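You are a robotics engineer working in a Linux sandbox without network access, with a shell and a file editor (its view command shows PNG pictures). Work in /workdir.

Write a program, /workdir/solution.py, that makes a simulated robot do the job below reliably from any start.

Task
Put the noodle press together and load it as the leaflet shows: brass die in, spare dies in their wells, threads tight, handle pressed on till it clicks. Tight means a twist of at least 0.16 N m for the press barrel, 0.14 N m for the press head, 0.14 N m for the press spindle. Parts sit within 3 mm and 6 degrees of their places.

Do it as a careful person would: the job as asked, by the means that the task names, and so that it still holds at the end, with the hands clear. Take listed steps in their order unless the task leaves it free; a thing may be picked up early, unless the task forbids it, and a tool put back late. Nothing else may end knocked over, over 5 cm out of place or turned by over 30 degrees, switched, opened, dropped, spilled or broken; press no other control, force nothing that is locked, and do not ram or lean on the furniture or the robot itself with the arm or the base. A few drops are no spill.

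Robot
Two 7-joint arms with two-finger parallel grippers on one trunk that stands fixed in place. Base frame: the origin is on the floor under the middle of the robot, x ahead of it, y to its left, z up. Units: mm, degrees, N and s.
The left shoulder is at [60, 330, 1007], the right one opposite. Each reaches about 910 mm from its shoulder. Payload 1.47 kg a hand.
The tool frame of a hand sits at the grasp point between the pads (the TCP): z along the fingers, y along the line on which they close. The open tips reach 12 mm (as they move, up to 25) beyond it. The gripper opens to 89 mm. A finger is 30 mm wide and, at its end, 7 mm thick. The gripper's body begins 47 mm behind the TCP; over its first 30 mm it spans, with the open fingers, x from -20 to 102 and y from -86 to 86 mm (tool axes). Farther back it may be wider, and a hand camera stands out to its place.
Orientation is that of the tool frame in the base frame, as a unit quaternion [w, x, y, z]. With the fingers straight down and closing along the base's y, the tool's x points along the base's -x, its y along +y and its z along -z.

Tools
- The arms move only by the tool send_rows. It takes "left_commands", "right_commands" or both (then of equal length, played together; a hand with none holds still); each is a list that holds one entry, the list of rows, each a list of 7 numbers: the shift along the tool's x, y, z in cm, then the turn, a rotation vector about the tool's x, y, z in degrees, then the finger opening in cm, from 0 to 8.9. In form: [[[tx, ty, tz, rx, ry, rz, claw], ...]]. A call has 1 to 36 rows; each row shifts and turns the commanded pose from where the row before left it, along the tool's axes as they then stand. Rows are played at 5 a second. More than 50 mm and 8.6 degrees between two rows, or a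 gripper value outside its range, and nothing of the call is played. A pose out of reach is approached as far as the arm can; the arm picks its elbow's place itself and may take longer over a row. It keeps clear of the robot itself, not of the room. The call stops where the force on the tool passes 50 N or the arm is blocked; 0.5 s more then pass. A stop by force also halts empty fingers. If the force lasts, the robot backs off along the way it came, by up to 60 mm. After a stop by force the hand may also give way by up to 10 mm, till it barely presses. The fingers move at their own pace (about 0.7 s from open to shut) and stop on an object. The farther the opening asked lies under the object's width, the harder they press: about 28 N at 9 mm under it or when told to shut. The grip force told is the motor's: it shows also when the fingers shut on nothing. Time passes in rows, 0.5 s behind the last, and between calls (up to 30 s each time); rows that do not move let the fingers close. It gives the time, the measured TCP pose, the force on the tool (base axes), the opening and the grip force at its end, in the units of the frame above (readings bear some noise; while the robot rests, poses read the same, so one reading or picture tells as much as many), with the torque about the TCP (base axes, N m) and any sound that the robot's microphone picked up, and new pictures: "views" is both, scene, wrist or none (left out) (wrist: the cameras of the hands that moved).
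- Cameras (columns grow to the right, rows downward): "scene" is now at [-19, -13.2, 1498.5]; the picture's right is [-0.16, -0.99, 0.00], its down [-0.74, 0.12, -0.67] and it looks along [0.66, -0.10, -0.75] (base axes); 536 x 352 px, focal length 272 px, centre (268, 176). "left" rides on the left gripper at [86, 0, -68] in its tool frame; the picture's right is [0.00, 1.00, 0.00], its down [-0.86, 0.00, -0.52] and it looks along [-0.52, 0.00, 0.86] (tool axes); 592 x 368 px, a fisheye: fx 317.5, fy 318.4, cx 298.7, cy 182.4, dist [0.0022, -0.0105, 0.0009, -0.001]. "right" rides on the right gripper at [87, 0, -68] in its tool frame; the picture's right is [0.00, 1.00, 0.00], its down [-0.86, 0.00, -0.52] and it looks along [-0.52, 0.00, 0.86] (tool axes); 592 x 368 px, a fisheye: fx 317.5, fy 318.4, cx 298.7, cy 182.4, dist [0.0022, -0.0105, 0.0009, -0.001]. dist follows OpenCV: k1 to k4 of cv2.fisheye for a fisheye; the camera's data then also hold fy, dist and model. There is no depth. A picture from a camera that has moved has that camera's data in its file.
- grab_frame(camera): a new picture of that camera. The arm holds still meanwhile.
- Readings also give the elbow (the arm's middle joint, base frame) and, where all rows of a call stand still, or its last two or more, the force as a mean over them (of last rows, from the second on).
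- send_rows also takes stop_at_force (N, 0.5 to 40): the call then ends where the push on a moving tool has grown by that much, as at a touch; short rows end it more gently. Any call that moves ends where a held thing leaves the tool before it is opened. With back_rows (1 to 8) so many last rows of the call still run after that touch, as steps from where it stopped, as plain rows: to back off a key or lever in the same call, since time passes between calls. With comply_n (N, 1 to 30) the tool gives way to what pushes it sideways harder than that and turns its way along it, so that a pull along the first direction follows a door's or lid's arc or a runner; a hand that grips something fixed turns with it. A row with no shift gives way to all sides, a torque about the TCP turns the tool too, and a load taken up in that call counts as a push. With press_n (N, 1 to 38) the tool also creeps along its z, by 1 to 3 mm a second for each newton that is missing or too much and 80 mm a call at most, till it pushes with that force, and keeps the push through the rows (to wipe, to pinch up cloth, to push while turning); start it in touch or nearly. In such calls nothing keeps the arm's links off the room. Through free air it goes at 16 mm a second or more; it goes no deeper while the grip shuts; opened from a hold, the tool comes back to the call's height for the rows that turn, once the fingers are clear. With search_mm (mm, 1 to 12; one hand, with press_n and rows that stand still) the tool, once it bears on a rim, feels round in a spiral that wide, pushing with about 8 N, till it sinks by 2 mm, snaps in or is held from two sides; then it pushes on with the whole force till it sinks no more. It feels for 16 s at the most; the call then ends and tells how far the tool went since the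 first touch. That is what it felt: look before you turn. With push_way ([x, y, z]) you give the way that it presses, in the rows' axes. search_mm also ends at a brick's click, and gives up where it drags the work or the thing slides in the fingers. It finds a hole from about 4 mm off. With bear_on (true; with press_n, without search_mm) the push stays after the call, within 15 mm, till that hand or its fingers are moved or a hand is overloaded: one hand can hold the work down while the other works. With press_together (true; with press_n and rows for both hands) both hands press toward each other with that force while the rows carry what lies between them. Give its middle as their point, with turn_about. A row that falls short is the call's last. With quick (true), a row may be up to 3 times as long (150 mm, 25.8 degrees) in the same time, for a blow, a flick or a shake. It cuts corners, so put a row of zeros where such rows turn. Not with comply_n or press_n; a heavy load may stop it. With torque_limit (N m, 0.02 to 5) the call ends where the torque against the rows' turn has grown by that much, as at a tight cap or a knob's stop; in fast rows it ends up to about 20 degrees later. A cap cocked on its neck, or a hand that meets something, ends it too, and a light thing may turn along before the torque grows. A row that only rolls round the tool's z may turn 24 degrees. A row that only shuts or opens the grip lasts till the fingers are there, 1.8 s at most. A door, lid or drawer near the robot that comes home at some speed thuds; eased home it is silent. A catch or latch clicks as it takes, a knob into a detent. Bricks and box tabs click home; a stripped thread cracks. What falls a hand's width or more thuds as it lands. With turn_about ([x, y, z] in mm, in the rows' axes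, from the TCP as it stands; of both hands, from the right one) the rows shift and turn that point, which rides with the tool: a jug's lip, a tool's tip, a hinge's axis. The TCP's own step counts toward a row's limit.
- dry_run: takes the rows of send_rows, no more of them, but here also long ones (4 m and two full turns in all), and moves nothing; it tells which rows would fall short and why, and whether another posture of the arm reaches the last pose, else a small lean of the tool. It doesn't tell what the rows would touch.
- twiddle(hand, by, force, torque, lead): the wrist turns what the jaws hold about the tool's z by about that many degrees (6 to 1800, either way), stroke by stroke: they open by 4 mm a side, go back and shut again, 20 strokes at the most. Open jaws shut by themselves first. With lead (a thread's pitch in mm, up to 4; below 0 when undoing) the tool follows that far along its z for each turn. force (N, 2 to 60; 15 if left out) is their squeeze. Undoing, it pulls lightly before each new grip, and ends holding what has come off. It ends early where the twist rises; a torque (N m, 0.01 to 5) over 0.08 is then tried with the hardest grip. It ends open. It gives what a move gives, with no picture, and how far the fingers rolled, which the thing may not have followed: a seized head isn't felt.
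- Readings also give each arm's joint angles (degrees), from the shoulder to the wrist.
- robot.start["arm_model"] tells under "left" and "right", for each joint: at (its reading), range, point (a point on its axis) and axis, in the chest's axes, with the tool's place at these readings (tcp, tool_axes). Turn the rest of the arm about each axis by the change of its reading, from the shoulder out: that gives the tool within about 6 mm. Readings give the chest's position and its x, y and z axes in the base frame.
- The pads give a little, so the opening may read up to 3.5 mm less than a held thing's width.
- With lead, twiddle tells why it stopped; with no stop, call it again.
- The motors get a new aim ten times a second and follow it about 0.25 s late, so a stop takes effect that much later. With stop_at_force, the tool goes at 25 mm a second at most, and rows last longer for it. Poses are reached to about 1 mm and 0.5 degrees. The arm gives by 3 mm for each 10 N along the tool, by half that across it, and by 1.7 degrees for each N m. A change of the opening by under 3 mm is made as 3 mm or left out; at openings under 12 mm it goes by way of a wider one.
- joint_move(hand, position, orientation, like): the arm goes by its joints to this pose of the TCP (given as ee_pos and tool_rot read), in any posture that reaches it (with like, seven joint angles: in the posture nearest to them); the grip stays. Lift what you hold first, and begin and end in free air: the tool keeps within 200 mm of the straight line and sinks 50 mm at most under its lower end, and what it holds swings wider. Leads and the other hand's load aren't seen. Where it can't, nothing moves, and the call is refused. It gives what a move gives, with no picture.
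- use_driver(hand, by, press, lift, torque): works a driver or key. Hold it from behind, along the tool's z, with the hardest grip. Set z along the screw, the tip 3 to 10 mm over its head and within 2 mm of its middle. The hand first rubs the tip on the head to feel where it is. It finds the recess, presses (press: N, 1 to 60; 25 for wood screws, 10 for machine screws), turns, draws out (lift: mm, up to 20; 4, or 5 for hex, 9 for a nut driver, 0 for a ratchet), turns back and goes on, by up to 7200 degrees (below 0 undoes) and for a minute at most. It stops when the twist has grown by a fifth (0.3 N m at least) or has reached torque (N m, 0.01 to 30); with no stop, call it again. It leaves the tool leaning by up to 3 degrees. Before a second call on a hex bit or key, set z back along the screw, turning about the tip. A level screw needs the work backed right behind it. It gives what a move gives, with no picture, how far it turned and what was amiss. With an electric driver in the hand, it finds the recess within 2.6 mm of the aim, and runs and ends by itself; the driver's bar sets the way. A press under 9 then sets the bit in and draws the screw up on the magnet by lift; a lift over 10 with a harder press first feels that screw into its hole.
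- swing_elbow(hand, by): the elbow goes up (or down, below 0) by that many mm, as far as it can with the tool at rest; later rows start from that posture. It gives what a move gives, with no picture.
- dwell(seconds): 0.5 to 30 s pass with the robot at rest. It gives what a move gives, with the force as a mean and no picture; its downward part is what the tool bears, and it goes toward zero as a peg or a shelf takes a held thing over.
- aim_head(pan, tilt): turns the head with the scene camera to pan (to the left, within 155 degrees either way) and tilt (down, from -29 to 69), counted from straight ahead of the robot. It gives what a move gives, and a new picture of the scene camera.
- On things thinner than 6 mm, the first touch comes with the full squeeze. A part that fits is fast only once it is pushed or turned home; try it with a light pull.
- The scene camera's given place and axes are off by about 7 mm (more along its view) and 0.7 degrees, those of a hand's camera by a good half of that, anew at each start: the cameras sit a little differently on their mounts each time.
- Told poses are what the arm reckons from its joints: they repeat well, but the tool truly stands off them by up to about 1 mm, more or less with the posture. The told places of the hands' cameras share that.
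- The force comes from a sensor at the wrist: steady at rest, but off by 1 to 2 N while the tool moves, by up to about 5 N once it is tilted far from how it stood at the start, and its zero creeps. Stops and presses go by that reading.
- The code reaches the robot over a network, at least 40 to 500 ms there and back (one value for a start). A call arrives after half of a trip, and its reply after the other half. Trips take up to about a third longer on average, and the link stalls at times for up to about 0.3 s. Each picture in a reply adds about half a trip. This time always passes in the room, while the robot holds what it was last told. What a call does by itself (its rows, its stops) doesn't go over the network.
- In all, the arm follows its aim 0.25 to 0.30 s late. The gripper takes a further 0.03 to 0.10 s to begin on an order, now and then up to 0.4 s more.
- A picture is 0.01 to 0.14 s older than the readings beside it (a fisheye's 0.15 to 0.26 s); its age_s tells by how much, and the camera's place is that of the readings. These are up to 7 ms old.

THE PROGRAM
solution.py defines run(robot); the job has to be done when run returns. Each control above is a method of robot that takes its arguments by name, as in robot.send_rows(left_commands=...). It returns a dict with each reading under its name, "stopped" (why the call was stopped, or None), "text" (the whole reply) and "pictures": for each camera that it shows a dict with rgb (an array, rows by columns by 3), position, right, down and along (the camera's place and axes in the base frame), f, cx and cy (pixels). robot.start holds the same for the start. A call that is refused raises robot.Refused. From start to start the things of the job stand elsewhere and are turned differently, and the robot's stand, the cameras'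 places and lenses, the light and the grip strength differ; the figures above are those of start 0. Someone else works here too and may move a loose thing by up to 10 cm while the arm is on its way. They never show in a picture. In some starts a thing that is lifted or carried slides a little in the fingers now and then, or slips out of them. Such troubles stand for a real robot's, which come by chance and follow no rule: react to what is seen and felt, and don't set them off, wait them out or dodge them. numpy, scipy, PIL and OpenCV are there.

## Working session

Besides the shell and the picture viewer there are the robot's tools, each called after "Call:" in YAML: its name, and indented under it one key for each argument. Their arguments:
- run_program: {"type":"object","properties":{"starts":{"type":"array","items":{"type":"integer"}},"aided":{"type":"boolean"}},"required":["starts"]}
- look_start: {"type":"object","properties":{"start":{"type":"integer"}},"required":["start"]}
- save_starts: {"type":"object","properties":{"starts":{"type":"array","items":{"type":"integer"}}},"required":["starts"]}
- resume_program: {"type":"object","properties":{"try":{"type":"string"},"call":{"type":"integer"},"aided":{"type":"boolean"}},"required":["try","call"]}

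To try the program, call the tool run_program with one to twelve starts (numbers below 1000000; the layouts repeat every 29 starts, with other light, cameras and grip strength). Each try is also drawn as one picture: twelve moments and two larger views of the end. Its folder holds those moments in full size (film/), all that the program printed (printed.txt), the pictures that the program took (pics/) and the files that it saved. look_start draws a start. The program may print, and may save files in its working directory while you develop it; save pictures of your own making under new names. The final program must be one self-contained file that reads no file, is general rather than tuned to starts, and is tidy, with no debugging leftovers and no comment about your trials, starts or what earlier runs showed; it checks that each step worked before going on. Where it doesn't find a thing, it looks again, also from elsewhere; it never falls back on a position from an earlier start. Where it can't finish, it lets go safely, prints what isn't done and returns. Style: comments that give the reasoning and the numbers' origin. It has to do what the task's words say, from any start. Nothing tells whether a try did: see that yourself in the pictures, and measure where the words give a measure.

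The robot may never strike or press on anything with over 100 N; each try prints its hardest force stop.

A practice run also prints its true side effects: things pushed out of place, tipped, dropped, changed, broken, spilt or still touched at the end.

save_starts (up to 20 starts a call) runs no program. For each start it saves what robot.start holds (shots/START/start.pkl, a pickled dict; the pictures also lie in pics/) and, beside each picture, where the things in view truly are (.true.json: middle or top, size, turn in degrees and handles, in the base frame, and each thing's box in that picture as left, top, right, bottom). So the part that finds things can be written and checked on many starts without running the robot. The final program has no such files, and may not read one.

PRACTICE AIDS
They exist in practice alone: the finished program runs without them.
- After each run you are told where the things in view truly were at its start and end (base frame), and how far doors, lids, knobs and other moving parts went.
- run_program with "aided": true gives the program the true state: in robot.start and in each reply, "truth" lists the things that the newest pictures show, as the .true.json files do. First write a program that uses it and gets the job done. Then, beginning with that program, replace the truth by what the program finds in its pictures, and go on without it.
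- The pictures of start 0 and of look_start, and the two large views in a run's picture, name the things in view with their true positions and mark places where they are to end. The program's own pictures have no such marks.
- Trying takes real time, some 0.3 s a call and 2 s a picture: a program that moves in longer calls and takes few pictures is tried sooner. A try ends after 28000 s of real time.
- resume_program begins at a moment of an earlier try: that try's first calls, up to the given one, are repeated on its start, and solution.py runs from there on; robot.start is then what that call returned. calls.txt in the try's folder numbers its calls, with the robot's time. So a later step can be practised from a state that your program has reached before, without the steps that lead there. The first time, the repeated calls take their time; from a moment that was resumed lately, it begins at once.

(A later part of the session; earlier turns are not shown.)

```bash
cd /workdir && cat build.sh && ./build.sh dev && wc -l new/*.py solution.py && cat new/a_head.py
```

```text
#!/bin/bash
# usage: build.sh dev|final [extra files]
cd /workdir
mode=$1; shift
cat new/a_head.py new/c_view.py new/d_eyes.py new/b_arm.py new/e_plan.py new/f_job.py > solution.py
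if [ $mode = dev ]; then cat dev/devlog.py "$@" >> solution.py; fi
python3 -m py_compile solution.py; wc -l solution.py
1782 solution.py
   361 new/a_head.py
   185 new/b_arm.py
   285 new/c_view.py
   246 new/d_eyes.py
   153 new/e_plan.py
   433 new/f_job.py
  1782 solution.py
  3445 total
"""Assemble and load the noodle press in the order of its leaflet.

1 stand, 2 brass die, 3 barrel, 4 dough, 5 piston, 6 head, 7 spindle, 8 handle,
9 spare dies (seen from the label: black in the left well, silver in the right).

Every place is measured by laying a model of the thing over the edges in the hand cameras'
pictures; the cameras are first calibrated on the fingers and the stand.  Units are mm,
degrees, N and N m.  Heights count from the table top.
"""
from itertools import product
from typing import NamedTuple

import cv2
import numpy as np
from scipy.sparse import coo_matrix
from scipy.sparse.csgraph import dijkstra
from scipy.spatial.transform import Rotation

UP = np.array([0.0, 0.0, 1.0])


class Trouble(Exception):
    """A step did not go as it should; it may be tried again."""


# ---------------------------------------------------------------- geometry

def unit(angle):
    return np.array([np.cos(np.radians(angle)), np.sin(np.radians(angle)), 0.0])


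def bearing(v):
    return np.degrees(np.arctan2(v[..., 1], v[..., 0]))


def wrap(angle, period=360):
    return (angle + period / 2) % period - period / 2


def turned(rotvec):
    return Rotation.from_rotvec(rotvec, degrees=True).as_matrix()


def rotvec(matrix):
    return Rotation.from_matrix(matrix).as_rotvec(degrees=True)


def lattice(*axes):
    """All combinations of these values, one to a row."""
    return np.stack(np.meshgrid(*axes, indexing="ij"), -1).reshape(-1, len(axes))


def spaced(first, last, step):
    """From `first` (left out) to `last` in even steps of at most `step`."""
    return np.linspace(first, last, int(np.ceil(abs(last - first) / step - 1e-6)) + 1)[1:]


def tool(heading, lean):
    """Tool axes with a level closing line: the camera's side points to `heading`, and the
    fingertips are swung from straight down toward that side by `lean`."""
    ahead, c, s = unit(heading), np.cos(np.radians(lean)), np.sin(np.radians(lean))
    return np.column_stack([c * ahead + s * UP, unit(heading - 90), s * ahead - c * UP])


def tip(gap):
    """How far the fingertips reach beyond the TCP; they swing on parallel links."""
    return np.interp(gap, [0, 22, 36, 46, 56, 70, 89], [24.7, 25, 24.5, 23.6, 22, 18.7, 12.3])


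class Pose(NamedTuple):
    """Where a tool is."""
    p: np.ndarray
    heading: float
    lean: float

    @property
    def axes(self):
        return tool(self.heading, self.lean)

    def moved(self, shift):
        return self._replace(p=self.p + shift)

    def toward(self, other, share):
        return Pose(*(a + (b - a) * share for a, b in zip(self, other)))


class Spot(NamedTuple):
    """Where a thing is: the middle of its foot, and its own axes as columns."""
    foot: np.ndarray
    axes: np.ndarray

    @classmethod
    def at(cls, foot, way=0.0, tilt=0.0):
        """Its x points to `way`, and its top is tipped toward there by `tilt`."""
        return cls(np.asarray(foot, float), turned(way * UP) @ turned((0, tilt, 0)))

    @property
    def way(self):
        return bearing(self.axes[:, 1]) - 90

    @property
    def tilt(self):
        return np.degrees(np.arccos(np.clip(self.axes[2, 2], -1, 1)))

    def place(self, points):
        return self.foot + np.asarray(points) @ self.axes.T

    def local(self, points):
        return (points - self.foot) @ self.axes

    def moved(self, shift):
        return self._replace(foot=self.foot + shift)

    def tubes(self, shape):
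        tubes = shape.tubes.copy()
        tubes[:, :6] = self.place(tubes[:, :6].reshape(-1, 3)).reshape(-1, 6)
        return tubes


def tube(outer, low, high, inner=0.0, x=0.0, y=0.0):
    """An upright tube as a row of: one end, the other end, outer and inner radius."""
    return [x, y, low, x, y, high, outer, inner]


def extent(tubes, way):
    """How far these tubes reach along a direction."""
    axis = tubes[:, 3:6] - tubes[:, :3]
    across = np.linalg.norm(np.cross(axis, way), axis=1) / np.linalg.norm(axis, axis=1)
    return (np.maximum(tubes[:, :3] @ way, tubes[:, 3:6] @ way) + tubes[:, 6] * across).max()


# ---------------------------------------------------------------- the press and its parts

class Part(NamedTuple):
    name: str
    height: float
    width: float        # between the pads
    band: tuple         # the heights between which it has that width
    low: float          # at the press no finger may reach below this height over its foot
    rim: float          # height of the opening that its foot enters
    rest: float         # height of its foot when the hand has put it in
    home: float         # height of its foot in the finished press
    lies: tuple         # the tilts at which it can lie when it has fallen
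    pitch: float = 0    # of its right-hand thread
    tight: float = 0    # twist that the task asks for


# In the leaflet's order.  `low` keeps the fingers off the rim that the part enters, off the
# head's disc and off the spindle's holder.  Dough and piston slide the last way by themselves.
PARTS = {row[0]: Part(*row) for row in [
    ("brass die", 18, 46, (0, 18), 4.5, 60, 56, 52, (90,)),
    ("barrel", 90, 54, (11, 90), 52, 60, 58, 52, (94, 180), 3, 0.16),
    ("dough", 44, 43, (0, 44), 24, 142, 121, 70, (90,)),
    ("piston", 24, 46, (0, 24), 11, 142, 133, 114, (90,)),
    ("head", 32, 34, (14, 32), 15.5, 142, 139, 133, (90, 130, 180), 3, 0.14),
    ("spindle", 76, 22, (49, 64), 40, 166, 158, 138, (84,), 4, 0.14),
    ("handle", 20, 26, (0, 20), 3, 214, 203, 202, (90,)),
    ("black die", 18, 46, (0, 18), 4, 16.5, 13, 13, (90,)),
    ("silver die", 18, 46, (0, 18), 4, 16.5, 13, 13, (90,)),
]}
# In the stand's own axes: x away from the label's side, y to the left.
WELLS = {"black die": (-11.8, 69.9), "silver die": (-11.8, -69.9)}
PLATE = (61.6, 101.5, 10.8)     # half depth, half length, height
LABEL = (-51.0, 7.0, 38.3)      # middle, half depth, half length
LEAFLET = (210.0, 265.0, 20.0)  # half width, height, and how far its front leans back


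class Shape(NamedTuple):
    tubes: np.ndarray
    plate: bool = False

    @property
    def middle(self):
        return self.tubes[:, 5].max() / 2 * UP


# The edges as the cameras see them; chamfers take up to 2 mm off the true sizes.
SHAPES = {name: Shape(np.array(tubes, float), name == "stand") for name, tubes in {
    "stand": [tube(39.3, 45, 51.3, 18.5), tube(26.9, 51.3, 59.5, 24.1),
              *(tube(25.6, 13.6, 14.1, 0, *well) for well in WELLS.values())],
    "holder": [tube(20.5, 0, 3.4), tube(14.3, 3.4, 17, 6)],
    **{f"{kind} die": [tube(23, 1.5, 16.5), tube(21.6, 16.5, 18)] for kind in ("brass", "silver", "black")},
    "barrel": [tube(32, 0, 10.4, 28), tube(26.3, 10.4, 88.5, 23.8)],
    "dough": [tube(20.8, 0, 42)],
    "piston": [tube(22.6, 0, 22)],
    "head": [tube(30.8, 0, 12.5), tube(15.7, 12.5, 30.6), tube(8.8, 30.6, 31, 6.4)],
    "spindle": [tube(5.5, 0, 49), tube(10.6, 49, 62.9), tube(4.4, 62.9, 74.2)],
    "handle": [tube(13, 1, 19), tube(12, 19, 20),
               *([s * 18.8, 0, 10, s * 54.3, 0, 10, 9.4, 0] for s in (-1, 1))],
}.items()}

# How a thing looks from above: the share of its edges that shows clearly, and its brightness,
# greenness and blueness as logarithms against the table's wood.
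LOOKS = {
    "holder": (0.65, -0.73, -0.17, -0.17),
    "brass die": (0.75, -0.47, -0.04, -0.33),
    "silver die": (0.75, 0.28, 0.16, 0.47),
    "black die": (0.86, -0.68, 0.16, 0.46),
    "barrel": (0.63, -0.38, 0.03, 0.10),
    "dough": (0.65, 0.17, 0.11, 0.28),
    "piston": (0.87, -0.28, -0.70, -0.51),
    "head": (0.75, -0.70, 0.64, 0.71),
    "spindle": (0.40, -0.36, 0.07, 0.24),
    "handle": (0.55, -0.41, -0.16, -0.20),
}


def resting(name, under, way, tilt):
    """The spot of a thing that rests with its middle over the point `under`."""
    spot = Spot.at(np.zeros(3), way, tilt)
    rise = extent(spot.tubes(SHAPES[name]), -UP) + 0.5 if tilt else 0   # 0.5 for the chamfers
    return spot.moved(under - spot.place(SHAPES[name].middle) * (1, 1, 0) + rise * UP)


class Hold(NamedTuple):
    """How a part sits in the hand: it is upright when the tool leans by `lean`, the middle of
    its foot is at `foot` in tool axes, and its x is turned by `skew` from the heading."""
    part: Part
    lean: float
    foot: np.ndarray
    skew: float = 0.0

    @classmethod
    def planned(cls, part, lean, *tilts):
        """The hold in which the pads cover most of the part's band, or None.  The fingertips stay
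        above `low`, and off the table while the part rests at `tilts`; the part stays off the palm."""
        end, up = tip(part.width), tool(0, lean)[2]
        tubes = Spot(np.zeros(3), tool(0, lean).T).tubes(SHAPES[part.name])
        feet = lattice(np.arange(-30, 30.1, 0.5), [0], end + np.arange(-35, 15, 0.5)) - np.mean(part.band) * up
        x, _, z = (feet[:, None] + np.linspace(*part.band, 15)[:, None] * up).T
        cover = np.sqrt(np.clip(np.min([15 - np.abs(x), end - z, z - end + 35], axis=0), 0, 15)).mean(0)
        corners = np.array([(-15, 0, end), (15, 0, end)])
        cover *= (corners @ up).min() - feet @ up >= part.low
        for down in (-tool(0, lean - tilt)[2] for tilt in tilts):
            cover *= (corners @ down).max() + 1.5 <= feet @ down + extent(tubes, down)
        cover *= extent(tubes, -UP) - feet[:, 2] < 42
        enough = cover.max() * np.ptp(part.band) > 10       # as 6 mm of it, 3 mm inside the pad
        return cls(part, lean, feet[cover.argmax()]) if enough else None

    def pose(self, foot, heading, tilt=0.0):
        """The tool's pose that has the foot at `foot` and the top tipped toward the heading."""
        return Pose(foot - tool(heading, self.lean - tilt) @ self.foot, heading, self.lean - tilt)

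    def spot(self, hand):
        """The part's spot, from the tool's."""
        return Spot(hand.place(self.foot), hand.axes @ tool(0, self.lean).T @ turned(self.skew * UP))

    def measured(self, hand, spot):
        """The hold that has the part at `spot`; the jaws centre it between them."""
        axes = hand.axes.T @ spot.axes
        lean = self.lean + wrap(np.degrees(np.arctan2(axes[0, 2], -axes[2, 2])) - self.lean)
        skew = bearing(tool(0, lean) @ axes[:, 0]) if self.part.name == "handle" else 0.0
        return Hold(self.part, lean, hand.local(spot.foot) * (1, 0, 1), wrap(skew, 180))

    def balls(self):
        """The part as balls (x, y, z, radius) in tool axes."""
        spot, balls = self.spot(Spot(np.zeros(3), np.eye(3))), []
        for row in spot.tubes(SHAPES[self.part.name]):
            a, b, radius = row[:3], row[3:6], min(row[6], 8)
            ring = np.array([unit(angle)[:2] for angle in range(0, 360, 60)]) @ np.linalg.svd([b - a])[2][1:]
            inset = (b - a) * min(radius / np.linalg.norm(b - a), 0.5)
            balls += [[*(end + (row[6] - radius) * out), radius + 1]
                      for end in (a + inset, b - inset) for out in (ring if row[6] > 11 else ring[:1] * 0)]
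        return np.array(balls)


def hand_balls(gap):
    """The hand as balls (x, y, z, radius) in tool axes: fingers, links, body, camera, wrist."""
    half, end = gap / 2, tip(gap)
    side = [(x, half + r, end - back, r) for x in (-11.5, 0, 11.5)
            for back, r in ((3.5, 3.5), (14, 6), (26, 6), (38, 7))]
    side += [(0, half + 18, end - 55, 15), (0, max(half + 32, 46), -54, 16)]
    side += [(0, 26, z, r) for z, r in ((-76, 30), (-105, 34), (-130, 37))]
    side += [(-45, 10, -92, 14), (-45, 10, -112, 14), (0, 14, -172, 40)]
    middle = [(93, 0, -82, 21), (60, 0, -110, 14), (0, 0, -205, 48), (0, 0, -255, 70)]
    return np.array(side + [(x, -y, z, r) for x, y, z, r in side] + middle, float)


class Bench:
    """What is known of the table: the things on it, and how far the press has grown."""

    def __init__(self):
        self.table = 735.0      # only a first guess; the calibration measures it
        self.stand = None
        self.leaflet = None     # the middle of its lower front edge, with x pointing behind it
        self.loose = {}         # the spots of what lies about
        self.fitted = {}        # the spots of the parts that are in, in the stand's axes

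    def point(self, x, y, height=0.0):
        return np.array([x, y, self.table + height])

    def level(self, table):
        shift = (table - self.table) * UP
        self.table, self.stand = table, self.stand.moved(shift)
        self.loose = {name: spot.moved(shift) for name, spot in self.loose.items()}

    def target(self, name, height):
        return self.stand.place((*WELLS.get(name, (0, 0)), height))

    def fit(self, name, height, way=0.0):
        self.fitted[name] = Spot.at((*WELLS.get(name, (0, 0)), height), way - self.stand.way)
        self.loose.pop(name, None)

    def press(self):
        """The stand with all that is screwed to it."""
        return Shape(np.vstack([SHAPES["stand"].tubes] + [
            spot.tubes(SHAPES[name]) for name, spot in self.fitted.items() if PARTS[name].pitch]), True)

    def tubes(self, *skip):
        """All that is round, but for the things named."""
        tubes = [np.zeros((0, 8))]
        tubes += [spot.tubes(SHAPES[name]) for name, spot in self.loose.items() if name not in skip]
        if self.stand is not None:
            tubes += [self.stand.tubes(Shape(spot.tubes(SHAPES[name])))
                      for name, spot in self.fitted.items() if not PARTS[name].pitch and name not in skip]
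            if "stand" not in skip:
                tubes.append(self.stand.tubes(self.press()))
        return np.vstack(tubes)

    def floor(self, point):
        """The height of what a thing at this point lies on."""
        on_plate = (np.abs(self.stand.local(point))[:2] < PLATE[:2]).all()
        return self.table + on_plate * (PLATE[2] + 1)

    def settled(self, name, spot):
        """The nearest spot at which a part rests flat."""
        middle = spot.place(SHAPES[name].middle)
        tilt = min((0, 180, *PARTS[name].lies), key=lambda tilt: abs(tilt - spot.tilt))
        way = bearing(spot.axes[:, 2]) if tilt % 180 else spot.way
        return resting(name, np.r_[middle[:2], self.floor(middle)], way, tilt)

    def room(self, points, *skip):
        """The distance from each point to the nearest thing on the table, up to 110 mm."""
        room = np.full(len(points), 110.0)
        tubes = self.tubes(*skip)
        if self.stand is not None:
            tubes = np.vstack([tubes, self.stand.tubes(Shape(np.array([tube(40, 0, 45)])))])    # its legs
            beyond = np.abs(self.stand.local(points)) - PLATE - UP
            room = np.minimum(room, np.linalg.norm(np.maximum(beyond, 0), axis=1) + np.minimum(beyond.max(1), 0))
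        middles, halves = (tubes[:, :3] + tubes[:, 3:6]) / 2, (tubes[:, 3:6] - tubes[:, :3]) / 2
        for middle, half, radius in zip(middles, halves, tubes[:, 6]):
            length, offset = np.linalg.norm(half), points - middle
            square = np.einsum("ij,ij->i", offset, offset)
            near = np.flatnonzero(square < (room + length + radius + 2) ** 2)
            along = offset[near] @ half / length
            beside, over = np.sqrt(np.abs(square[near] - along ** 2)) - radius - 0.5, np.abs(along) - length - 1
            gap = np.where(np.minimum(beside, over) > 0, np.hypot(beside, over), np.maximum(beside, over))
            room[near] = np.minimum(room[near], gap)
        if self.leaflet is not None:
            (x, y, z), (half, height, slope) = self.leaflet.local(points).T, LEAFLET
            front = z * np.sin(np.radians(slope)) - x * np.cos(np.radians(slope))
            room = np.minimum(room, np.max([front, np.abs(y) - half - 10, z - height], axis=0))
        return room

    def clearance(self, pose, balls, *skip):
        """The least distance from these balls to the things, for each place in `pose`.  The table
        counts only for the hand's bulk: fingers and load are meant to come down to it."""
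        centres = np.atleast_2d(pose.p)[:, None] + balls[:, :3] @ pose.axes.T
        room = self.room(centres.reshape(-1, 3), *skip).reshape(centres.shape[:2])
        room = np.where(balls[:, 3] > 10, np.minimum(room, centres[..., 2] - self.table), room)
        return (room - balls[:, 3]).min(1)
```

```bash
cd /workdir && cat new/c_view.py
```

```text
# ---------------------------------------------------------------- pictures

def hidden(points, eye, tubes):
    """Which points have one of these tubes between them and the eye."""
    length = np.linalg.norm(tubes[:, 3:6] - tubes[:, :3], axis=1)
    axis = (tubes[:, 3:6] - tubes[:, :3]) / length[:, None]
    start, ray = points[:, None] - tubes[:, :3], (eye - points)[:, None]
    h, dh = (start * axis).sum(2), (ray * axis).sum(2) + 1e-9
    start, ray = start - h[..., None] * axis, ray - dh[..., None] * axis
    # The tubes are shrunk by 0.2 mm, so that they do not hide their own edges.
    first, last = np.sort(np.clip([(0.2 - h) / dh, (length - 0.2 - h) / dh], 0, 1), axis=0)
    a, b, c = (ray * ray).sum(2) + 1e-9, (start * ray).sum(2), (start * start).sum(2)
    near, enter, leave = (np.sqrt(np.abs(c + 2 * b * t + a * t * t))
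                          for t in (np.clip(-b / a, first, last), first, last))
    solid = (tubes[:, 7] == 0) | (np.maximum(enter, leave) > tubes[:, 7] + 0.2)
    return ((last > first) & (near < tubes[:, 6] - 0.2) & solid).any(1)


def dotted(a, b, spacing):
    """Points along a line, each with the line's direction."""
    a, b = np.array(a, float), np.array(b, float)
    length = np.linalg.norm(b - a)
    count = max(1, int(length / spacing))
    share = (np.arange(count)[:, None] + 0.5) / count
    return np.hstack([a + (b - a) * share, np.tile((b - a) / length, (count, 1))])


def outline(shape, eye, spacing):
    """The edges that a shape shows to `eye`, all in its own axes: points with their directions."""
    edges = []
    for *ends, outer, inner in shape.tubes:
        a, b = np.reshape(ends, (2, 3))
        axis = (b - a) / np.linalg.norm(b - a)
        front = eye - a - (eye - a) @ axis * axis + 1e-9
        distance = np.linalg.norm(front)
        front = front / distance
        side = np.cross(axis, front)
        for end, radius in product((a, b), (outer, inner)):
            angle = np.linspace(0, 2 * np.pi, int(2 * np.pi * radius / spacing), endpoint=False)
            c, s = np.cos(angle)[:, None], np.sin(angle)[:, None]
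            edges.append(np.hstack([end + radius * (c * front + s * side), c * side - s * front]))
        if distance > outer:
            c = outer / distance
            for s in (-1, 1):
                flank = outer * (c * front + s * np.sqrt(1 - c * c) * side)
                edges.append(dotted(a + flank, b + flank, spacing))
    if shape.plate:
        square = np.array([(1, 1), (-1, 1), (-1, -1), (1, -1), (1, 1)])
        plate, label = square * PLATE[:2], square * LABEL[1:] + (LABEL[0], 0)
        for a, b in zip(plate, plate[1:]):
            # A side that faces the eye ends at its rounded lower edge, 4 mm off the table.
            z = 4 if (eye[:2] - a) @ (a + b) > 0 else PLATE[2]
            edges.append(dotted((*a, z), (*b, z), spacing))
        edges += [dotted((*a, PLATE[2] + 0.5), (*b, PLATE[2] + 0.5), spacing)
                  for a, b in zip(label, label[1:])]
    edges = np.vstack(edges)
    return edges[~hidden(edges[:, :3], eye, shape.tubes)]


def finger_edges(gap):
    """The edges of both fingers that the hand's camera sees against the table, in tool axes."""
    lines = [((-14.1, -0.2, -33), (-14.1, -0.2, -3)), ((-12, -0.2, -1.4), (12, -0.2, -1.4)),
             ((15, 3, -1.3), (15, 6, -1.3)), ((15, 7.2, -2), (15, 7.2, -15)),
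             ((15, 9.7, -20), (15, 9.7, -35))]
    ends = np.array(lines) + (0, gap / 2, tip(gap))
    return np.vstack([dotted(*(pair * (1, s, 1)), 0.7) for pair in ends for s in (-1, 1)])


class View:
    """A picture of a hand's camera."""
    # Where the camera is told to sit in tool axes, and its right, down and along as columns.
    SEAT = np.array([86.3, 0, -67.4])
    AXES = np.array([[0, -0.8557, -0.5175], [1, 0, 0], [0, -0.5175, 0.8557]])
    # Brightness and two colour contrasts: brass and dough differ from wood more in hue.
    CHANNELS = np.array([[1 / 3, 1 / 3, 1 / 3], [1.2, -1.2, 0], [0.4, 0.4, -0.8]], np.float32)

    def __init__(self, picture, tcp, gap, mount):
        self.picture, self.gap = picture, gap
        self.told = np.column_stack([picture[key] for key in ("right", "down", "along")])
        self.hand = Spot(tcp, self.told @ self.AXES.T)
        self.rgb = picture["rgb"].astype(np.float32)
        self.wood = np.median(self.rgb[:240:4, 60:-60:4].reshape(-1, 3), axis=0)
        self.sharp = cv2.GaussianBlur(self.rgb @ self.CHANNELS.T, (0, 0), 0.7)
        self.mounted(mount)

    def mounted(self, mount):
        """Set the camera's shift and turn against its told seat."""
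        self.eye = self.hand.place(self.SEAT) + self.told @ mount[:3]
        self.frame = self.told @ turned(mount[3:])
        self.kept = {}

    def project(self, points):
        """Pixels as complex numbers, by the fisheye model of OpenCV."""
        lens = self.picture
        x, y, z = np.moveaxis((points - self.eye) @ self.frame, -1, 0)
        r = np.hypot(x, y) + 1e-9
        angle = np.arctan2(r, z)
        bent = angle * np.polyval([*lens["dist"][::-1], 1], np.minimum(angle, 1.3) ** 2) / r
        return lens["cx"] + lens["f"] * bent * x + 1j * (lens["cy"] + lens["fy"] * bent * y)

    @staticmethod
    def sample(image, pixels):
        pixels = np.atleast_2d(pixels)
        return cv2.remap(image, np.float32(pixels.real), np.float32(pixels.imag), cv2.INTER_LINEAR)

    def free(self):
        """1 in the picture, 0 on the fingers and their links."""
        if "free" not in self.kept:
            self.kept["free"] = free = np.ones(self.rgb.shape[:2], np.float32)
            boxes = [(16, (-1, 8), (-18, 0)), (16, (-1, 11), (-42, -16)),
                     (17, (2, 22), (-58, -38)), (17, (4, 45), (-85, -56))]
            for (x, ys, zs), s in product(boxes, (-1, 1)):
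                corners = (lattice((-x, x), ys, zs) + (0, self.gap / 2, tip(self.gap))) * (1, s, 1)
                pixels = self.project(self.hand.place(corners))
                cv2.fillConvexPoly(free, cv2.convexHull(np.int32(np.c_[pixels.real, pixels.imag])), 0)
        return self.kept["free"]

    def tints(self, points):
        """Brightness, greenness and blueness at these points, as logarithms against the wood that
        fills most of the picture: that takes out light and colour cast.  Unseen ones are masked."""
        pixels = self.project(points)
        tints = np.log((self.sample(self.rgb, pixels) + 15) / (self.wood + 15))
        tints = tints @ np.array([[1 / 3, -1, -1], [1 / 3, 1, 0], [1 / 3, 0, 1]])
        return np.ma.array(tints, mask=np.dstack([self.sample(self.free(), pixels) < 0.99] * 3))

    def field(self, blur, masked):
        """For each pixel the direction of its edge, as a doubled angle whose size goes to 1 from
        a contrast of about a tenth on; then a 1 to count the pixel."""
        if (blur, masked) not in self.kept:
            smooth = cv2.GaussianBlur(self.sharp, (0, 0), blur)
            dy, dx = np.gradient(smooth, axis=(0, 1))
            faint = 0.04 * (smooth[..., 0] + 30) / np.hypot(blur, 1)
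            square = ((dx + 1j * dy) ** 2).sum(2) / ((dx * dx + dy * dy).sum(2) + faint ** 2)
            field = np.float32(np.dstack([square.real, square.imag, np.ones(square.shape)]))
            self.kept[blur, masked] = field * self.free()[..., None] if masked else field
        return self.kept[blur, masked]

    def traced(self, edges, spot):
        """The pixels of these edge points, and the directions across the edges there."""
        pixels = self.project(spot.place(edges[:, :3]))
        along = self.project(spot.place(edges[:, :3] + 0.1 * edges[:, 3:])) - pixels
        return pixels, 1j * along / (np.abs(along) + 1e-9)

    def agreement(self, edges, spot, shifts, blur, masked):
        """For each shift of a thing: the summed agreement of the picture's edge directions with
        these edges (1 along, -1 across), and how many of them are in sight."""
        pixels, across = self.traced(edges, spot)
        world = spot.place(edges[:, :3])
        # Exact for the edges' middle, and to first order for the others against it.
        middle = world.mean(0)
        slope = np.array([self.project(world + step) - pixels for step in np.eye(3)])
        common = self.project(middle + shifts) - self.project(middle)
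        found = self.sample(self.field(blur, masked),
                            pixels + common[:, None] + shifts @ (slope - slope.mean(1)[:, None]))
        double = np.complex64(across ** 2)
        return found[..., 0] @ double.real + found[..., 1] @ double.imag, found[..., 2].sum(1)

    def visible(self, shape, spot, others, spacing, fingers=True):
        """The edges of a thing that neither the tubes `others` nor the fingers hide, and how
        many there would be without them.  What is between the fingers is in front of them."""
        edges = outline(shape, spot.local(self.eye), spacing)
        world = spot.place(edges[:, :3])
        seen = ~hidden(world, self.eye, others)
        if fingers:
            pixels, free = self.project(world), self.free()
            between = np.abs(self.hand.local(world)[:, 1]) < self.gap / 2 + 1
            seen &= np.where(between, self.sample(np.ones_like(free), pixels)[0], self.sample(free, pixels)[0]) > 0.99
        return edges[seen], len(edges)

    def snap(self, edges, spot, reach):
        """For each edge point the strongest edge of the picture within `reach` pixels across it:
        the points that have one, its pixels and the directions across."""
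        pixels, across = self.traced(edges, spot)
        if not len(edges):
            return edges[:, :3], pixels, across
        steps = np.arange(-reach - 1, reach + 1.01, 0.5)
        profile = sum(self.sample(self.sharp, pixels[:, None] + (steps + 1j * aside) * across[:, None])
                      for aside in (-1.2, 0, 1.2)) / 3
        strength = np.linalg.norm(np.gradient(profile, axis=1), axis=2)
        strength /= profile[..., 0].mean(1, keepdims=True) + 30
        peak = np.zeros(strength.shape, bool)
        peak[:, 1:-1] = (strength[:, 1:-1] >= strength[:, :-2]) & (strength[:, 1:-1] > strength[:, 2:])
        # All clear edges count alike, so that the nearest of them is taken.
        weight = peak * np.minimum(strength, 0.08) * np.exp(-0.5 * (steps / (0.7 * reach)) ** 2)
        best = np.clip(weight.argmax(1), 1, len(steps) - 2)
        a, b, c = (strength[np.arange(len(best)), best + k] for k in (-1, 0, 1))
        offset = steps[best] + 0.25 * (a - c) / np.minimum(a - 2 * b + c, -1e-9)
        good = (weight.max(1) > 0) & (b > 0.012)    # above the wood's grain
        return edges[good, :3], (pixels + offset * across)[good], across[good]


def fit(scene, spread, reaches, found=None):
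    """The numbers x, within about `spread` of zero, that lay models on the pictures' edges.
    `scene(x)` lists (view, function that gives the edges, spot).  Each round pairs the edges
    anew within its reach, but the first one may be given its pairs."""
    spread = np.array(spread, float)
    x = np.zeros(len(spread))
    for reach in reaches:
        found = found or [view.snap(edges(), spot, reach) for view, edges, spot in scene(x)]

        def misses(x):
            return np.concatenate([((view.project(spot.place(points)) - pixels) * across.conj()).real
                                   for (view, _, spot), (points, pixels, across) in zip(scene(x), found)])

        for _ in range(3):      # Gauss-Newton with Cauchy's weights, which ignore wrong pairs
            miss = misses(x)
            slope = np.array([(misses(x + 0.01 * step) - miss) / 0.01 for step in np.eye(len(x))])
            weighted = slope / (1 + (4 * miss / reach) ** 2)
            x = x - np.linalg.solve(weighted @ slope.T + np.diag(spread ** -2),
                                    weighted @ miss + x / spread ** 2)
        found = None
    return x


class Sight(NamedTuple):
    """A shape, the pictures that it is sought in, and the tubes that may hide it."""
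    shape: Shape
    views: list
    others: np.ndarray

    def likeness(self, spot):
        """How well the pictures show it there (up to 1), and how many pictures' worth of it is in
        sight.  The 0.15 keeps a mere sliver from scoring."""
        total = count = 0.0
        for view in self.views:
            edges, whole = view.visible(self.shape, spot, self.others, 2.0)
            if len(edges):
                total += view.agreement(edges, spot, np.zeros((1, 3)), 1.0, False)[0][0] / whole
                count += len(edges) / whole
        return total / (count + 0.15), count

    def search(self, spots, shifts):
        """The best of these spots, each tried with all these shifts, and its rough likeness."""
        total, count = np.zeros((2, len(spots), len(shifts)))
        wide = np.abs(shifts).max() > 20    # then the fingers hide other edges at each shift
        for (i, spot), view in product(enumerate(spots), self.views):
            edges, whole = view.visible(self.shape, spot, self.others[:0] if wide else self.others, 3.5, not wide)
            if len(edges):
                agree, seen = view.agreement(edges, spot, shifts, 1.5, wide)
                total[i] += agree / whole
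                count[i] += seen / whole
        scores = total / (count + 0.15)
        i, j = np.unravel_index(scores.argmax(), scores.shape)
        return spots[i].moved(shifts[j]), scores[i, j]

    def stepped(self, spot, shift, turn):
        """The spot, shifted and then turned about its middle by a rotation vector."""
        axes = turned(turn) @ spot.axes
        return Spot(spot.place(self.shape.middle) + shift - axes @ self.shape.middle, axes)

    def refine(self, spot, spread):
        """The spot, fitted in x, y, z, turn and, if `spread` goes on, tip about x and y.
        `spread` tells how far each is to be expected."""
        free = np.flatnonzero(spread)

        def placed(x):
            step = np.zeros(6)
            step[free] = x
            return self.stepped(spot, step[:3], step[[4, 5, 3]])

        def scene(x):
            at = placed(x)
            return [(view, lambda view=view: view.visible(self.shape, at, self.others, 1.5)[0], at)
                    for view in self.views]

        return placed(fit(scene, np.array(spread)[free], (4, 2.5, 2)))

    def track(self, spot, span, spread, turns=(0,)):
        """Search level within `span`, at each of these turns, then refine."""
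        steps = np.linspace(-span, span, 2 * min(span, 14) + 1)
        spots = [self.stepped(spot, 0, turn * UP) for turn in turns]
        return self.refine(self.search(spots, lattice(steps, steps, [0]))[0], spread)

    def tint(self, spot):
        """Its colour.  Points inside it lie within its outline from any side.  Glare
        bleaches the metal parts, so the brighter half of the pictures is left out."""
        cloud = lattice(np.linspace(0.25, 0.75, 3), *[np.linspace(-0.45, 0.45, 5)] * 2)
        points = np.vstack([t[:3] + cloud[:, :1] * (t[3:6] - t[:3])
                            + t[6] * cloud[:, 1:] @ np.linalg.svd([t[3:6] - t[:3]])[2][1:]
                            for t in spot.tubes(self.shape) if np.linalg.norm(t[3:6] - t[:3]) > 3])
        each = [np.ma.compress_rows(view.tints(points)[0]) for view in self.views]
        each = sorted(tuple(np.median(tints, axis=0)) for tints in each if len(tints) > 8)
        return np.median(each[:(len(each) + 1) // 2], axis=0) if each else np.zeros(3)
```

```bash
cd /workdir && cat new/d_eyes.py
```

```text
def stamp(image, cell, pattern, ways):
    """Where on a map, and turned to which of `ways`, a pattern fits best: (score, row, column, way).
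    The pattern is a sum of boxes (middle x, half x, half y, weight)."""
    size = int(max(np.hypot(abs(x) + dx, dy) for x, dx, dy, _ in pattern) / cell)
    around = lattice(*[np.arange(-size, size + 1) * cell] * 2, [0])
    best = []
    for way in ways:
        x, y, _ = (around @ turned(way * UP)).T
        kernel = sum(weight * ((np.abs(x - middle) < dx) & (np.abs(y) < dy))
                     for middle, dx, dy, weight in pattern).reshape(2 * size + 1, -1)
        scores = cv2.filter2D(np.float32(image), -1, kernel / kernel[kernel > 0].sum(),
                              borderType=cv2.BORDER_CONSTANT)
        best.append((scores.max(), *np.unravel_index(scores.argmax(), scores.shape), way))
    return max(best)


class Eyes:
    """Keeps the bench up to date from pictures."""
    CELL = 3.0      # of the chart, which covers all of the table that the hands reach
    XS, YS = np.arange(400, 1100, CELL), np.arange(-720, 720, CELL)
    SEEN = 0.3      # a likeness halfway between a thing's and that of the bare table

    def __init__(self, bench):
        self.bench = bench
        self.fallen = set()     # parts that need not be upright on the table any more

    # ---- the cameras ----

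    @staticmethod
    def seat(views):
        """A camera's shift from its told seat, by where it sees its own fingers."""
        shifts = lattice(np.arange(-8, 8.1), np.arange(-8, 8.1), np.arange(-12, 12.1, 1.5))
        scores = sum(view.agreement(finger_edges(view.gap)[::3], view.hand, -shifts @ view.told.T, 2, False)[0]
                     for view in views)

        def mount(x):
            return np.r_[shifts[scores.argmax()] + x, 0, 0, 0]

        def scene(x):
            for view in views:
                view.mounted(mount(x))
            return [(view, lambda view=view: finger_edges(view.gap), view.hand) for view in views]

        x = fit(scene, (5, 5, 5), (5, 3, 2))
        scene(x)
        return mount(x)

    def calibrate(self, views, mount):
        """The camera's mount and the stand's spot that suit the fingers and the stand in all of
        these views.  The spreads are those that the robot's description gives."""
        shape, stand, others = self.bench.press(), self.bench.stand, self.bench.tubes("stand")
        found = []
        for view in views:
            sight = Sight(shape, [view], others)
            own = sight.track(stand, 12, (3, 3, 3, 1))
            if sight.likeness(own)[0] < self.SEEN + 0.1:
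                raise Trouble("the stand is no longer where it was")
            found += [view.snap(view.visible(shape, own, others, 2)[0], own, 2),
                      view.snap(finger_edges(view.gap), view.hand, 2)]

        def scene(x):
            at, rows = Spot.at(stand.foot + x[6:9], stand.way + x[9]), []
            for view in views:
                view.mounted(mount + x[:6])
                rows += [(view, lambda view=view: view.visible(shape, at, others, 2)[0], at),
                         (view, lambda view=view: finger_edges(view.gap), view.hand)]
            return rows

        x = fit(scene, (3, 3, 3, 0.5, 0.5, 0.5, 5, 5, 5, 1), (12, 3, 2, 2), found)
        at = scene(x)[0][2]
        if min(Sight(shape, [view], others).likeness(at)[0] for view in views) < self.SEEN + 0.1:
            raise Trouble("the views of the stand do not agree")
        return mount + x[:6], at

    # ---- the whole table ----

    def survey(self, views):
        """The pictures are laid on the table's plane; their median is a chart of its colours."""
        bench = self.bench
        points = lattice(self.XS, self.YS, [bench.table + 7]).reshape(len(self.XS), len(self.YS), 3)
        chart = np.ma.median(np.ma.stack([view.tints(points) for view in views]), axis=0).filled(0)
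        points = points - 7 * UP

        # The leaflet is a white card, so a long straight border between wood and white.
        score, *cell, way = stamp(np.sign(chart[..., 2] - 0.15), self.CELL,
                                  [(15, 15, LEAFLET[0], 1), (-15, 15, LEAFLET[0], -1)], range(-45, 46))
        bench.leaflet = Spot.at(points[tuple(cell)], way) if score > 1.2 else None      # of at most 2

        # The stand is a green plate with wood all round it and a pale label on one side.
        sight = Sight(bench.press(), views, np.zeros((0, 8)))
        _, *cell, way = stamp(chart[..., 1] > 0.35, self.CELL, [
            (0, PLATE[0] + 12, PLATE[1] + 12, -1), (0, *PLATE[:2], 2), (*LABEL, -2)], range(-180, 180, 3))
        guesses = [Spot.at(points[tuple(cell)], way)] + [bench.stand] * (bench.stand is not None)
        stand = max((sight.track(guess, 8, (3, 3, 0, 3)) for guess in guesses),
                    key=lambda spot: sight.likeness(spot)[0])
        if sight.likeness(stand)[0] < self.SEEN:
            raise Trouble("the stand is not to be seen")
        bench.stand = stand

        # Whatever else stands out from the wood around it may be a part.
        ground = cv2.medianBlur(np.uint8(np.clip(chart * 100 + 128, 0, 255)), 45) / 100 - 1.28
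        relief = cv2.GaussianBlur(np.linalg.norm((chart - ground) * (0.6, 1, 1), axis=2), (0, 0), 2)
        peaks = points[(relief == cv2.dilate(relief, np.ones((15, 15)))) & (relief > 0.08)]
        self.find_parts(views, peaks[(peaks[:, 0] > 470) & (peaks[:, 0] < 1000)])

    def rate(self, name, sight, spot):
        """About 1 for a thing that shows its usual share of edges and has its usual colour."""
        usual, *colour = LOOKS[name]
        off = np.linalg.norm((sight.tint(spot) - colour) * (0.5, 1, 1)) / (0.7 + np.linalg.norm(colour))
        return min(sight.likeness(spot)[0] / usual, 1) - 1.4 * off

    def find_parts(self, views, places):
        bench, kept = self.bench, {}
        for name, spot in bench.loose.items():
            sight = Sight(SHAPES[name], views, bench.tubes(name))
            spot = sight.track(spot, 5, (2, 2, 0, 3 * self.oblong(name, spot)))
            if self.rate(name, sight, spot) > 0.5:
                kept[name] = spot
        bench.loose = kept
        wanted = [name for name in LOOKS if name not in kept and name not in bench.fitted]
        places = list(places[bench.room(places + 8 * UP) > 0])
        # The stand drowns on the chart whatever has fallen on or beside it.
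        beside = list(bench.stand.place(np.vstack([lattice((-95, -32, 32, 95), range(-130, 131, 65), [0]),
                                                   lattice((-30, 30), (-68, 0, 68), [PLATE[2] + 1])])))

        found, others = [], bench.tubes()
        shifts = lattice(*[np.arange(-36, 37, 3.0)] * 2, [0])   # a peak may lie at a part's end
        for name in wanted:
            fallen = name in self.fallen
            tilts = (0,) * (name != "spindle") + (PARTS[name].lies if fallen else ())
            for place, tilt in product(places + beside * fallen, tilts):
                near = sorted(views, key=lambda view: np.linalg.norm(view.eye - place))[:4]
                ways = range(0, 360, 12) if tilt % 180 else range(0, 180, 12) if name == "handle" else [0]
                spot, rough = Sight(SHAPES[name], near, others).search(
                    [resting(name, place, way, tilt) for way in ways], shifts)
                if rough > 0.4 * LOOKS[name][0]:
                    sight = Sight(SHAPES[name], views, others)
                    spot = sight.refine(spot, (3, 3, 3 * fallen, 5 * self.oblong(name, spot)))
                    found.append((self.rate(name, sight, spot), name, spot))
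        # The surest first; nothing can lie where something else has been found.
        best = {}
        for score, name, spot in sorted(found, key=lambda row: -row[0]):
            if score > 0.2 and name not in best and bench.room(spot.place([SHAPES[name].middle]))[0] > 4:
                best[name], bench.loose[name] = score, spot

        # The spindle only stands in its holder, and a part may have fallen onto its own opening.
        for name in wanted:
            spots = [bench.loose["holder"]] if name == "spindle" and "holder" in bench.loose else []
            if name in self.fallen:
                part = PARTS[name]
                heights = [part.rest if part.pitch else part.home] + [part.rim] * (name not in WELLS)
                spots += [Spot.at(bench.target(name, height)) for height in heights]
            for spot in spots:
                sight = Sight(SHAPES[name], views, bench.tubes(name))
                spot = sight.track(spot, 5, (2, 2, 0, 5 * self.oblong(name, spot)),
                                   range(0, 180, 12) if name == "handle" else [0])
                score = self.rate(name, sight, spot)
                if score > best.get(name, 0.2):
                    best[name], bench.loose[name] = score, spot

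    # ---- single things, from close by ----

    @staticmethod
    def oblong(name, spot):
        """Whether it can be seen which way the thing points."""
        return name == "handle" or 1 < spot.tilt < 179

    def locate(self, view, name, span):
        """A loose part's spot, and its likeness there."""
        spot, shape = self.bench.loose[name], SHAPES[name]
        oblong = self.oblong(name, spot)
        if name == "spindle" and abs(spot.foot[2] - self.bench.table) < 1:
            shape = Shape(np.vstack([shape.tubes, SHAPES["holder"].tubes]))     # which shows better
        sight = Sight(shape, [view], self.bench.tubes(name, "holder"))
        spot = sight.track(spot, span, (3, 3, 0, 5 * oblong), range(-42, 43, 7) if oblong else [0])
        return spot, sight.likeness(spot)[0]

    def refit(self, view, hold=None):
        """Measure the press anew, from where the hand works on it."""
        bench = self.bench
        others = bench.tubes("stand")
        if hold is not None:
            others = np.vstack([others, hold.spot(view.hand).tubes(SHAPES[hold.part.name])])
        sight = Sight(bench.press(), [view], others)
        stand = sight.track(bench.stand, 8, (3, 3, 0, 1))
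        if sight.likeness(stand)[0] < self.SEEN:
            raise Trouble("the press is no longer where it was")
        bench.stand = stand

    def slide(self, view, hold):
        """The hold as it is now.  One picture tells nothing of depth, so this rests on a part
        sliding downward; what is under 2.5 mm is the picture's own doubt, and is left to touch."""
        name, spot = hold.part.name, hold.spot(view.hand)
        sight = Sight(SHAPES[name], [view], np.zeros((0, 8)))
        found = sight.refine(sight.search([spot], np.arange(-12, 4, 0.5)[:, None] * UP)[0], (0, 0, 3))
        slid = spot.foot[2] - found.foot[2] > 2.5 and sight.likeness(found)[0] > self.SEEN
        return hold.measured(view.hand, found) if slid else hold

    def study(self, views, name):
        """Measure a fallen part in all its freedoms, since it may lean on something."""
        bench, shape, spot = self.bench, SHAPES[name], self.bench.loose[name]
        sight = Sight(shape, views, bench.tubes(name, "holder"))
        turns = range(-90, 91, 10) if self.oblong(name, spot) else [0]
        spot = sight.refine(sight.track(spot, 10, (3, 3, 3, 5 * self.oblong(name, spot)), turns), (3, 3, 3, 3, 8, 8))
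        if sight.likeness(spot)[0] < 0.5 * LOOKS[name][0]:
            raise Trouble(f"the {name} is no longer where it was")
        middle, flat = spot.place(shape.middle), bench.settled(name, spot)
        off, slant = (middle - flat.place(shape.middle))[2], abs(spot.tilt - flat.tilt)
        if name == "handle" and flat.tilt % 180 == 0:
            # Its hub's top is plain.  Lying on its side it is stood on end just as if upside down.
            plain = np.mean([self.face(view, middle + 10 * UP, 7)[0] for view in views]) < 0.085
            flat = bench.settled(name, Spot.at(middle + (-10 if plain else 10) * UP, flat.way, 0 if plain else 180))
        if slant > 20:
            bench.loose[name] = Spot.at(spot.foot, bearing(spot.axes[:, 2]), spot.tilt)
        else:       # a slight slant rights itself when the part is set down
            bench.loose[name] = flat.moved(off * (abs(off) > 2.5 or slant > 8) * UP)

    @staticmethod
    def face(view, top, half):
        """How spotted and how red the level square round this point is."""
        steps = np.arange(-half, half + 0.1, 0.5)
        tints = view.tints(top + lattice(steps, steps, [0]).reshape(len(steps), -1, 3)).data
        light = cv2.GaussianBlur(tints[..., 0], (0, 0), 1.5)
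        return np.std(light - cv2.GaussianBlur(light, (0, 0), 6)), -np.median(tints[..., 1])

    def seated(self, view, name):
        """Whether a part is seen in its place.  An empty opening is as round as the part, so its
        face has to tell: dies have holes, the piston is red, and none is green like the stand.
        The bounds lie about midway between the faces that they tell apart."""
        bench, part = self.bench, PARTS[name]
        bench.fitted.pop(name, None)
        spot = Spot.at(bench.target(name, part.home))
        sight = Sight(SHAPES[name], [view], bench.tubes(name))
        found = sight.track(spot, 6, (2, 2, 0, 0))
        spotted, red = self.face(view, found.foot + part.height * UP, 13)
        if (sight.likeness(found)[0] < 0.5 * LOOKS[name][0] or red < -0.3
                or (spotted > 0.038, red > 0.1) != (name.endswith("die"), name == "piston")):
            return False
        # Tubes centre their parts; a shallow well may not.  The task allows 3 mm.
        if name in WELLS and np.linalg.norm(found.foot - spot.foot) > 2.5:
            bench.loose[name] = found
            return False
        bench.fit(name, part.home)
        return True
```

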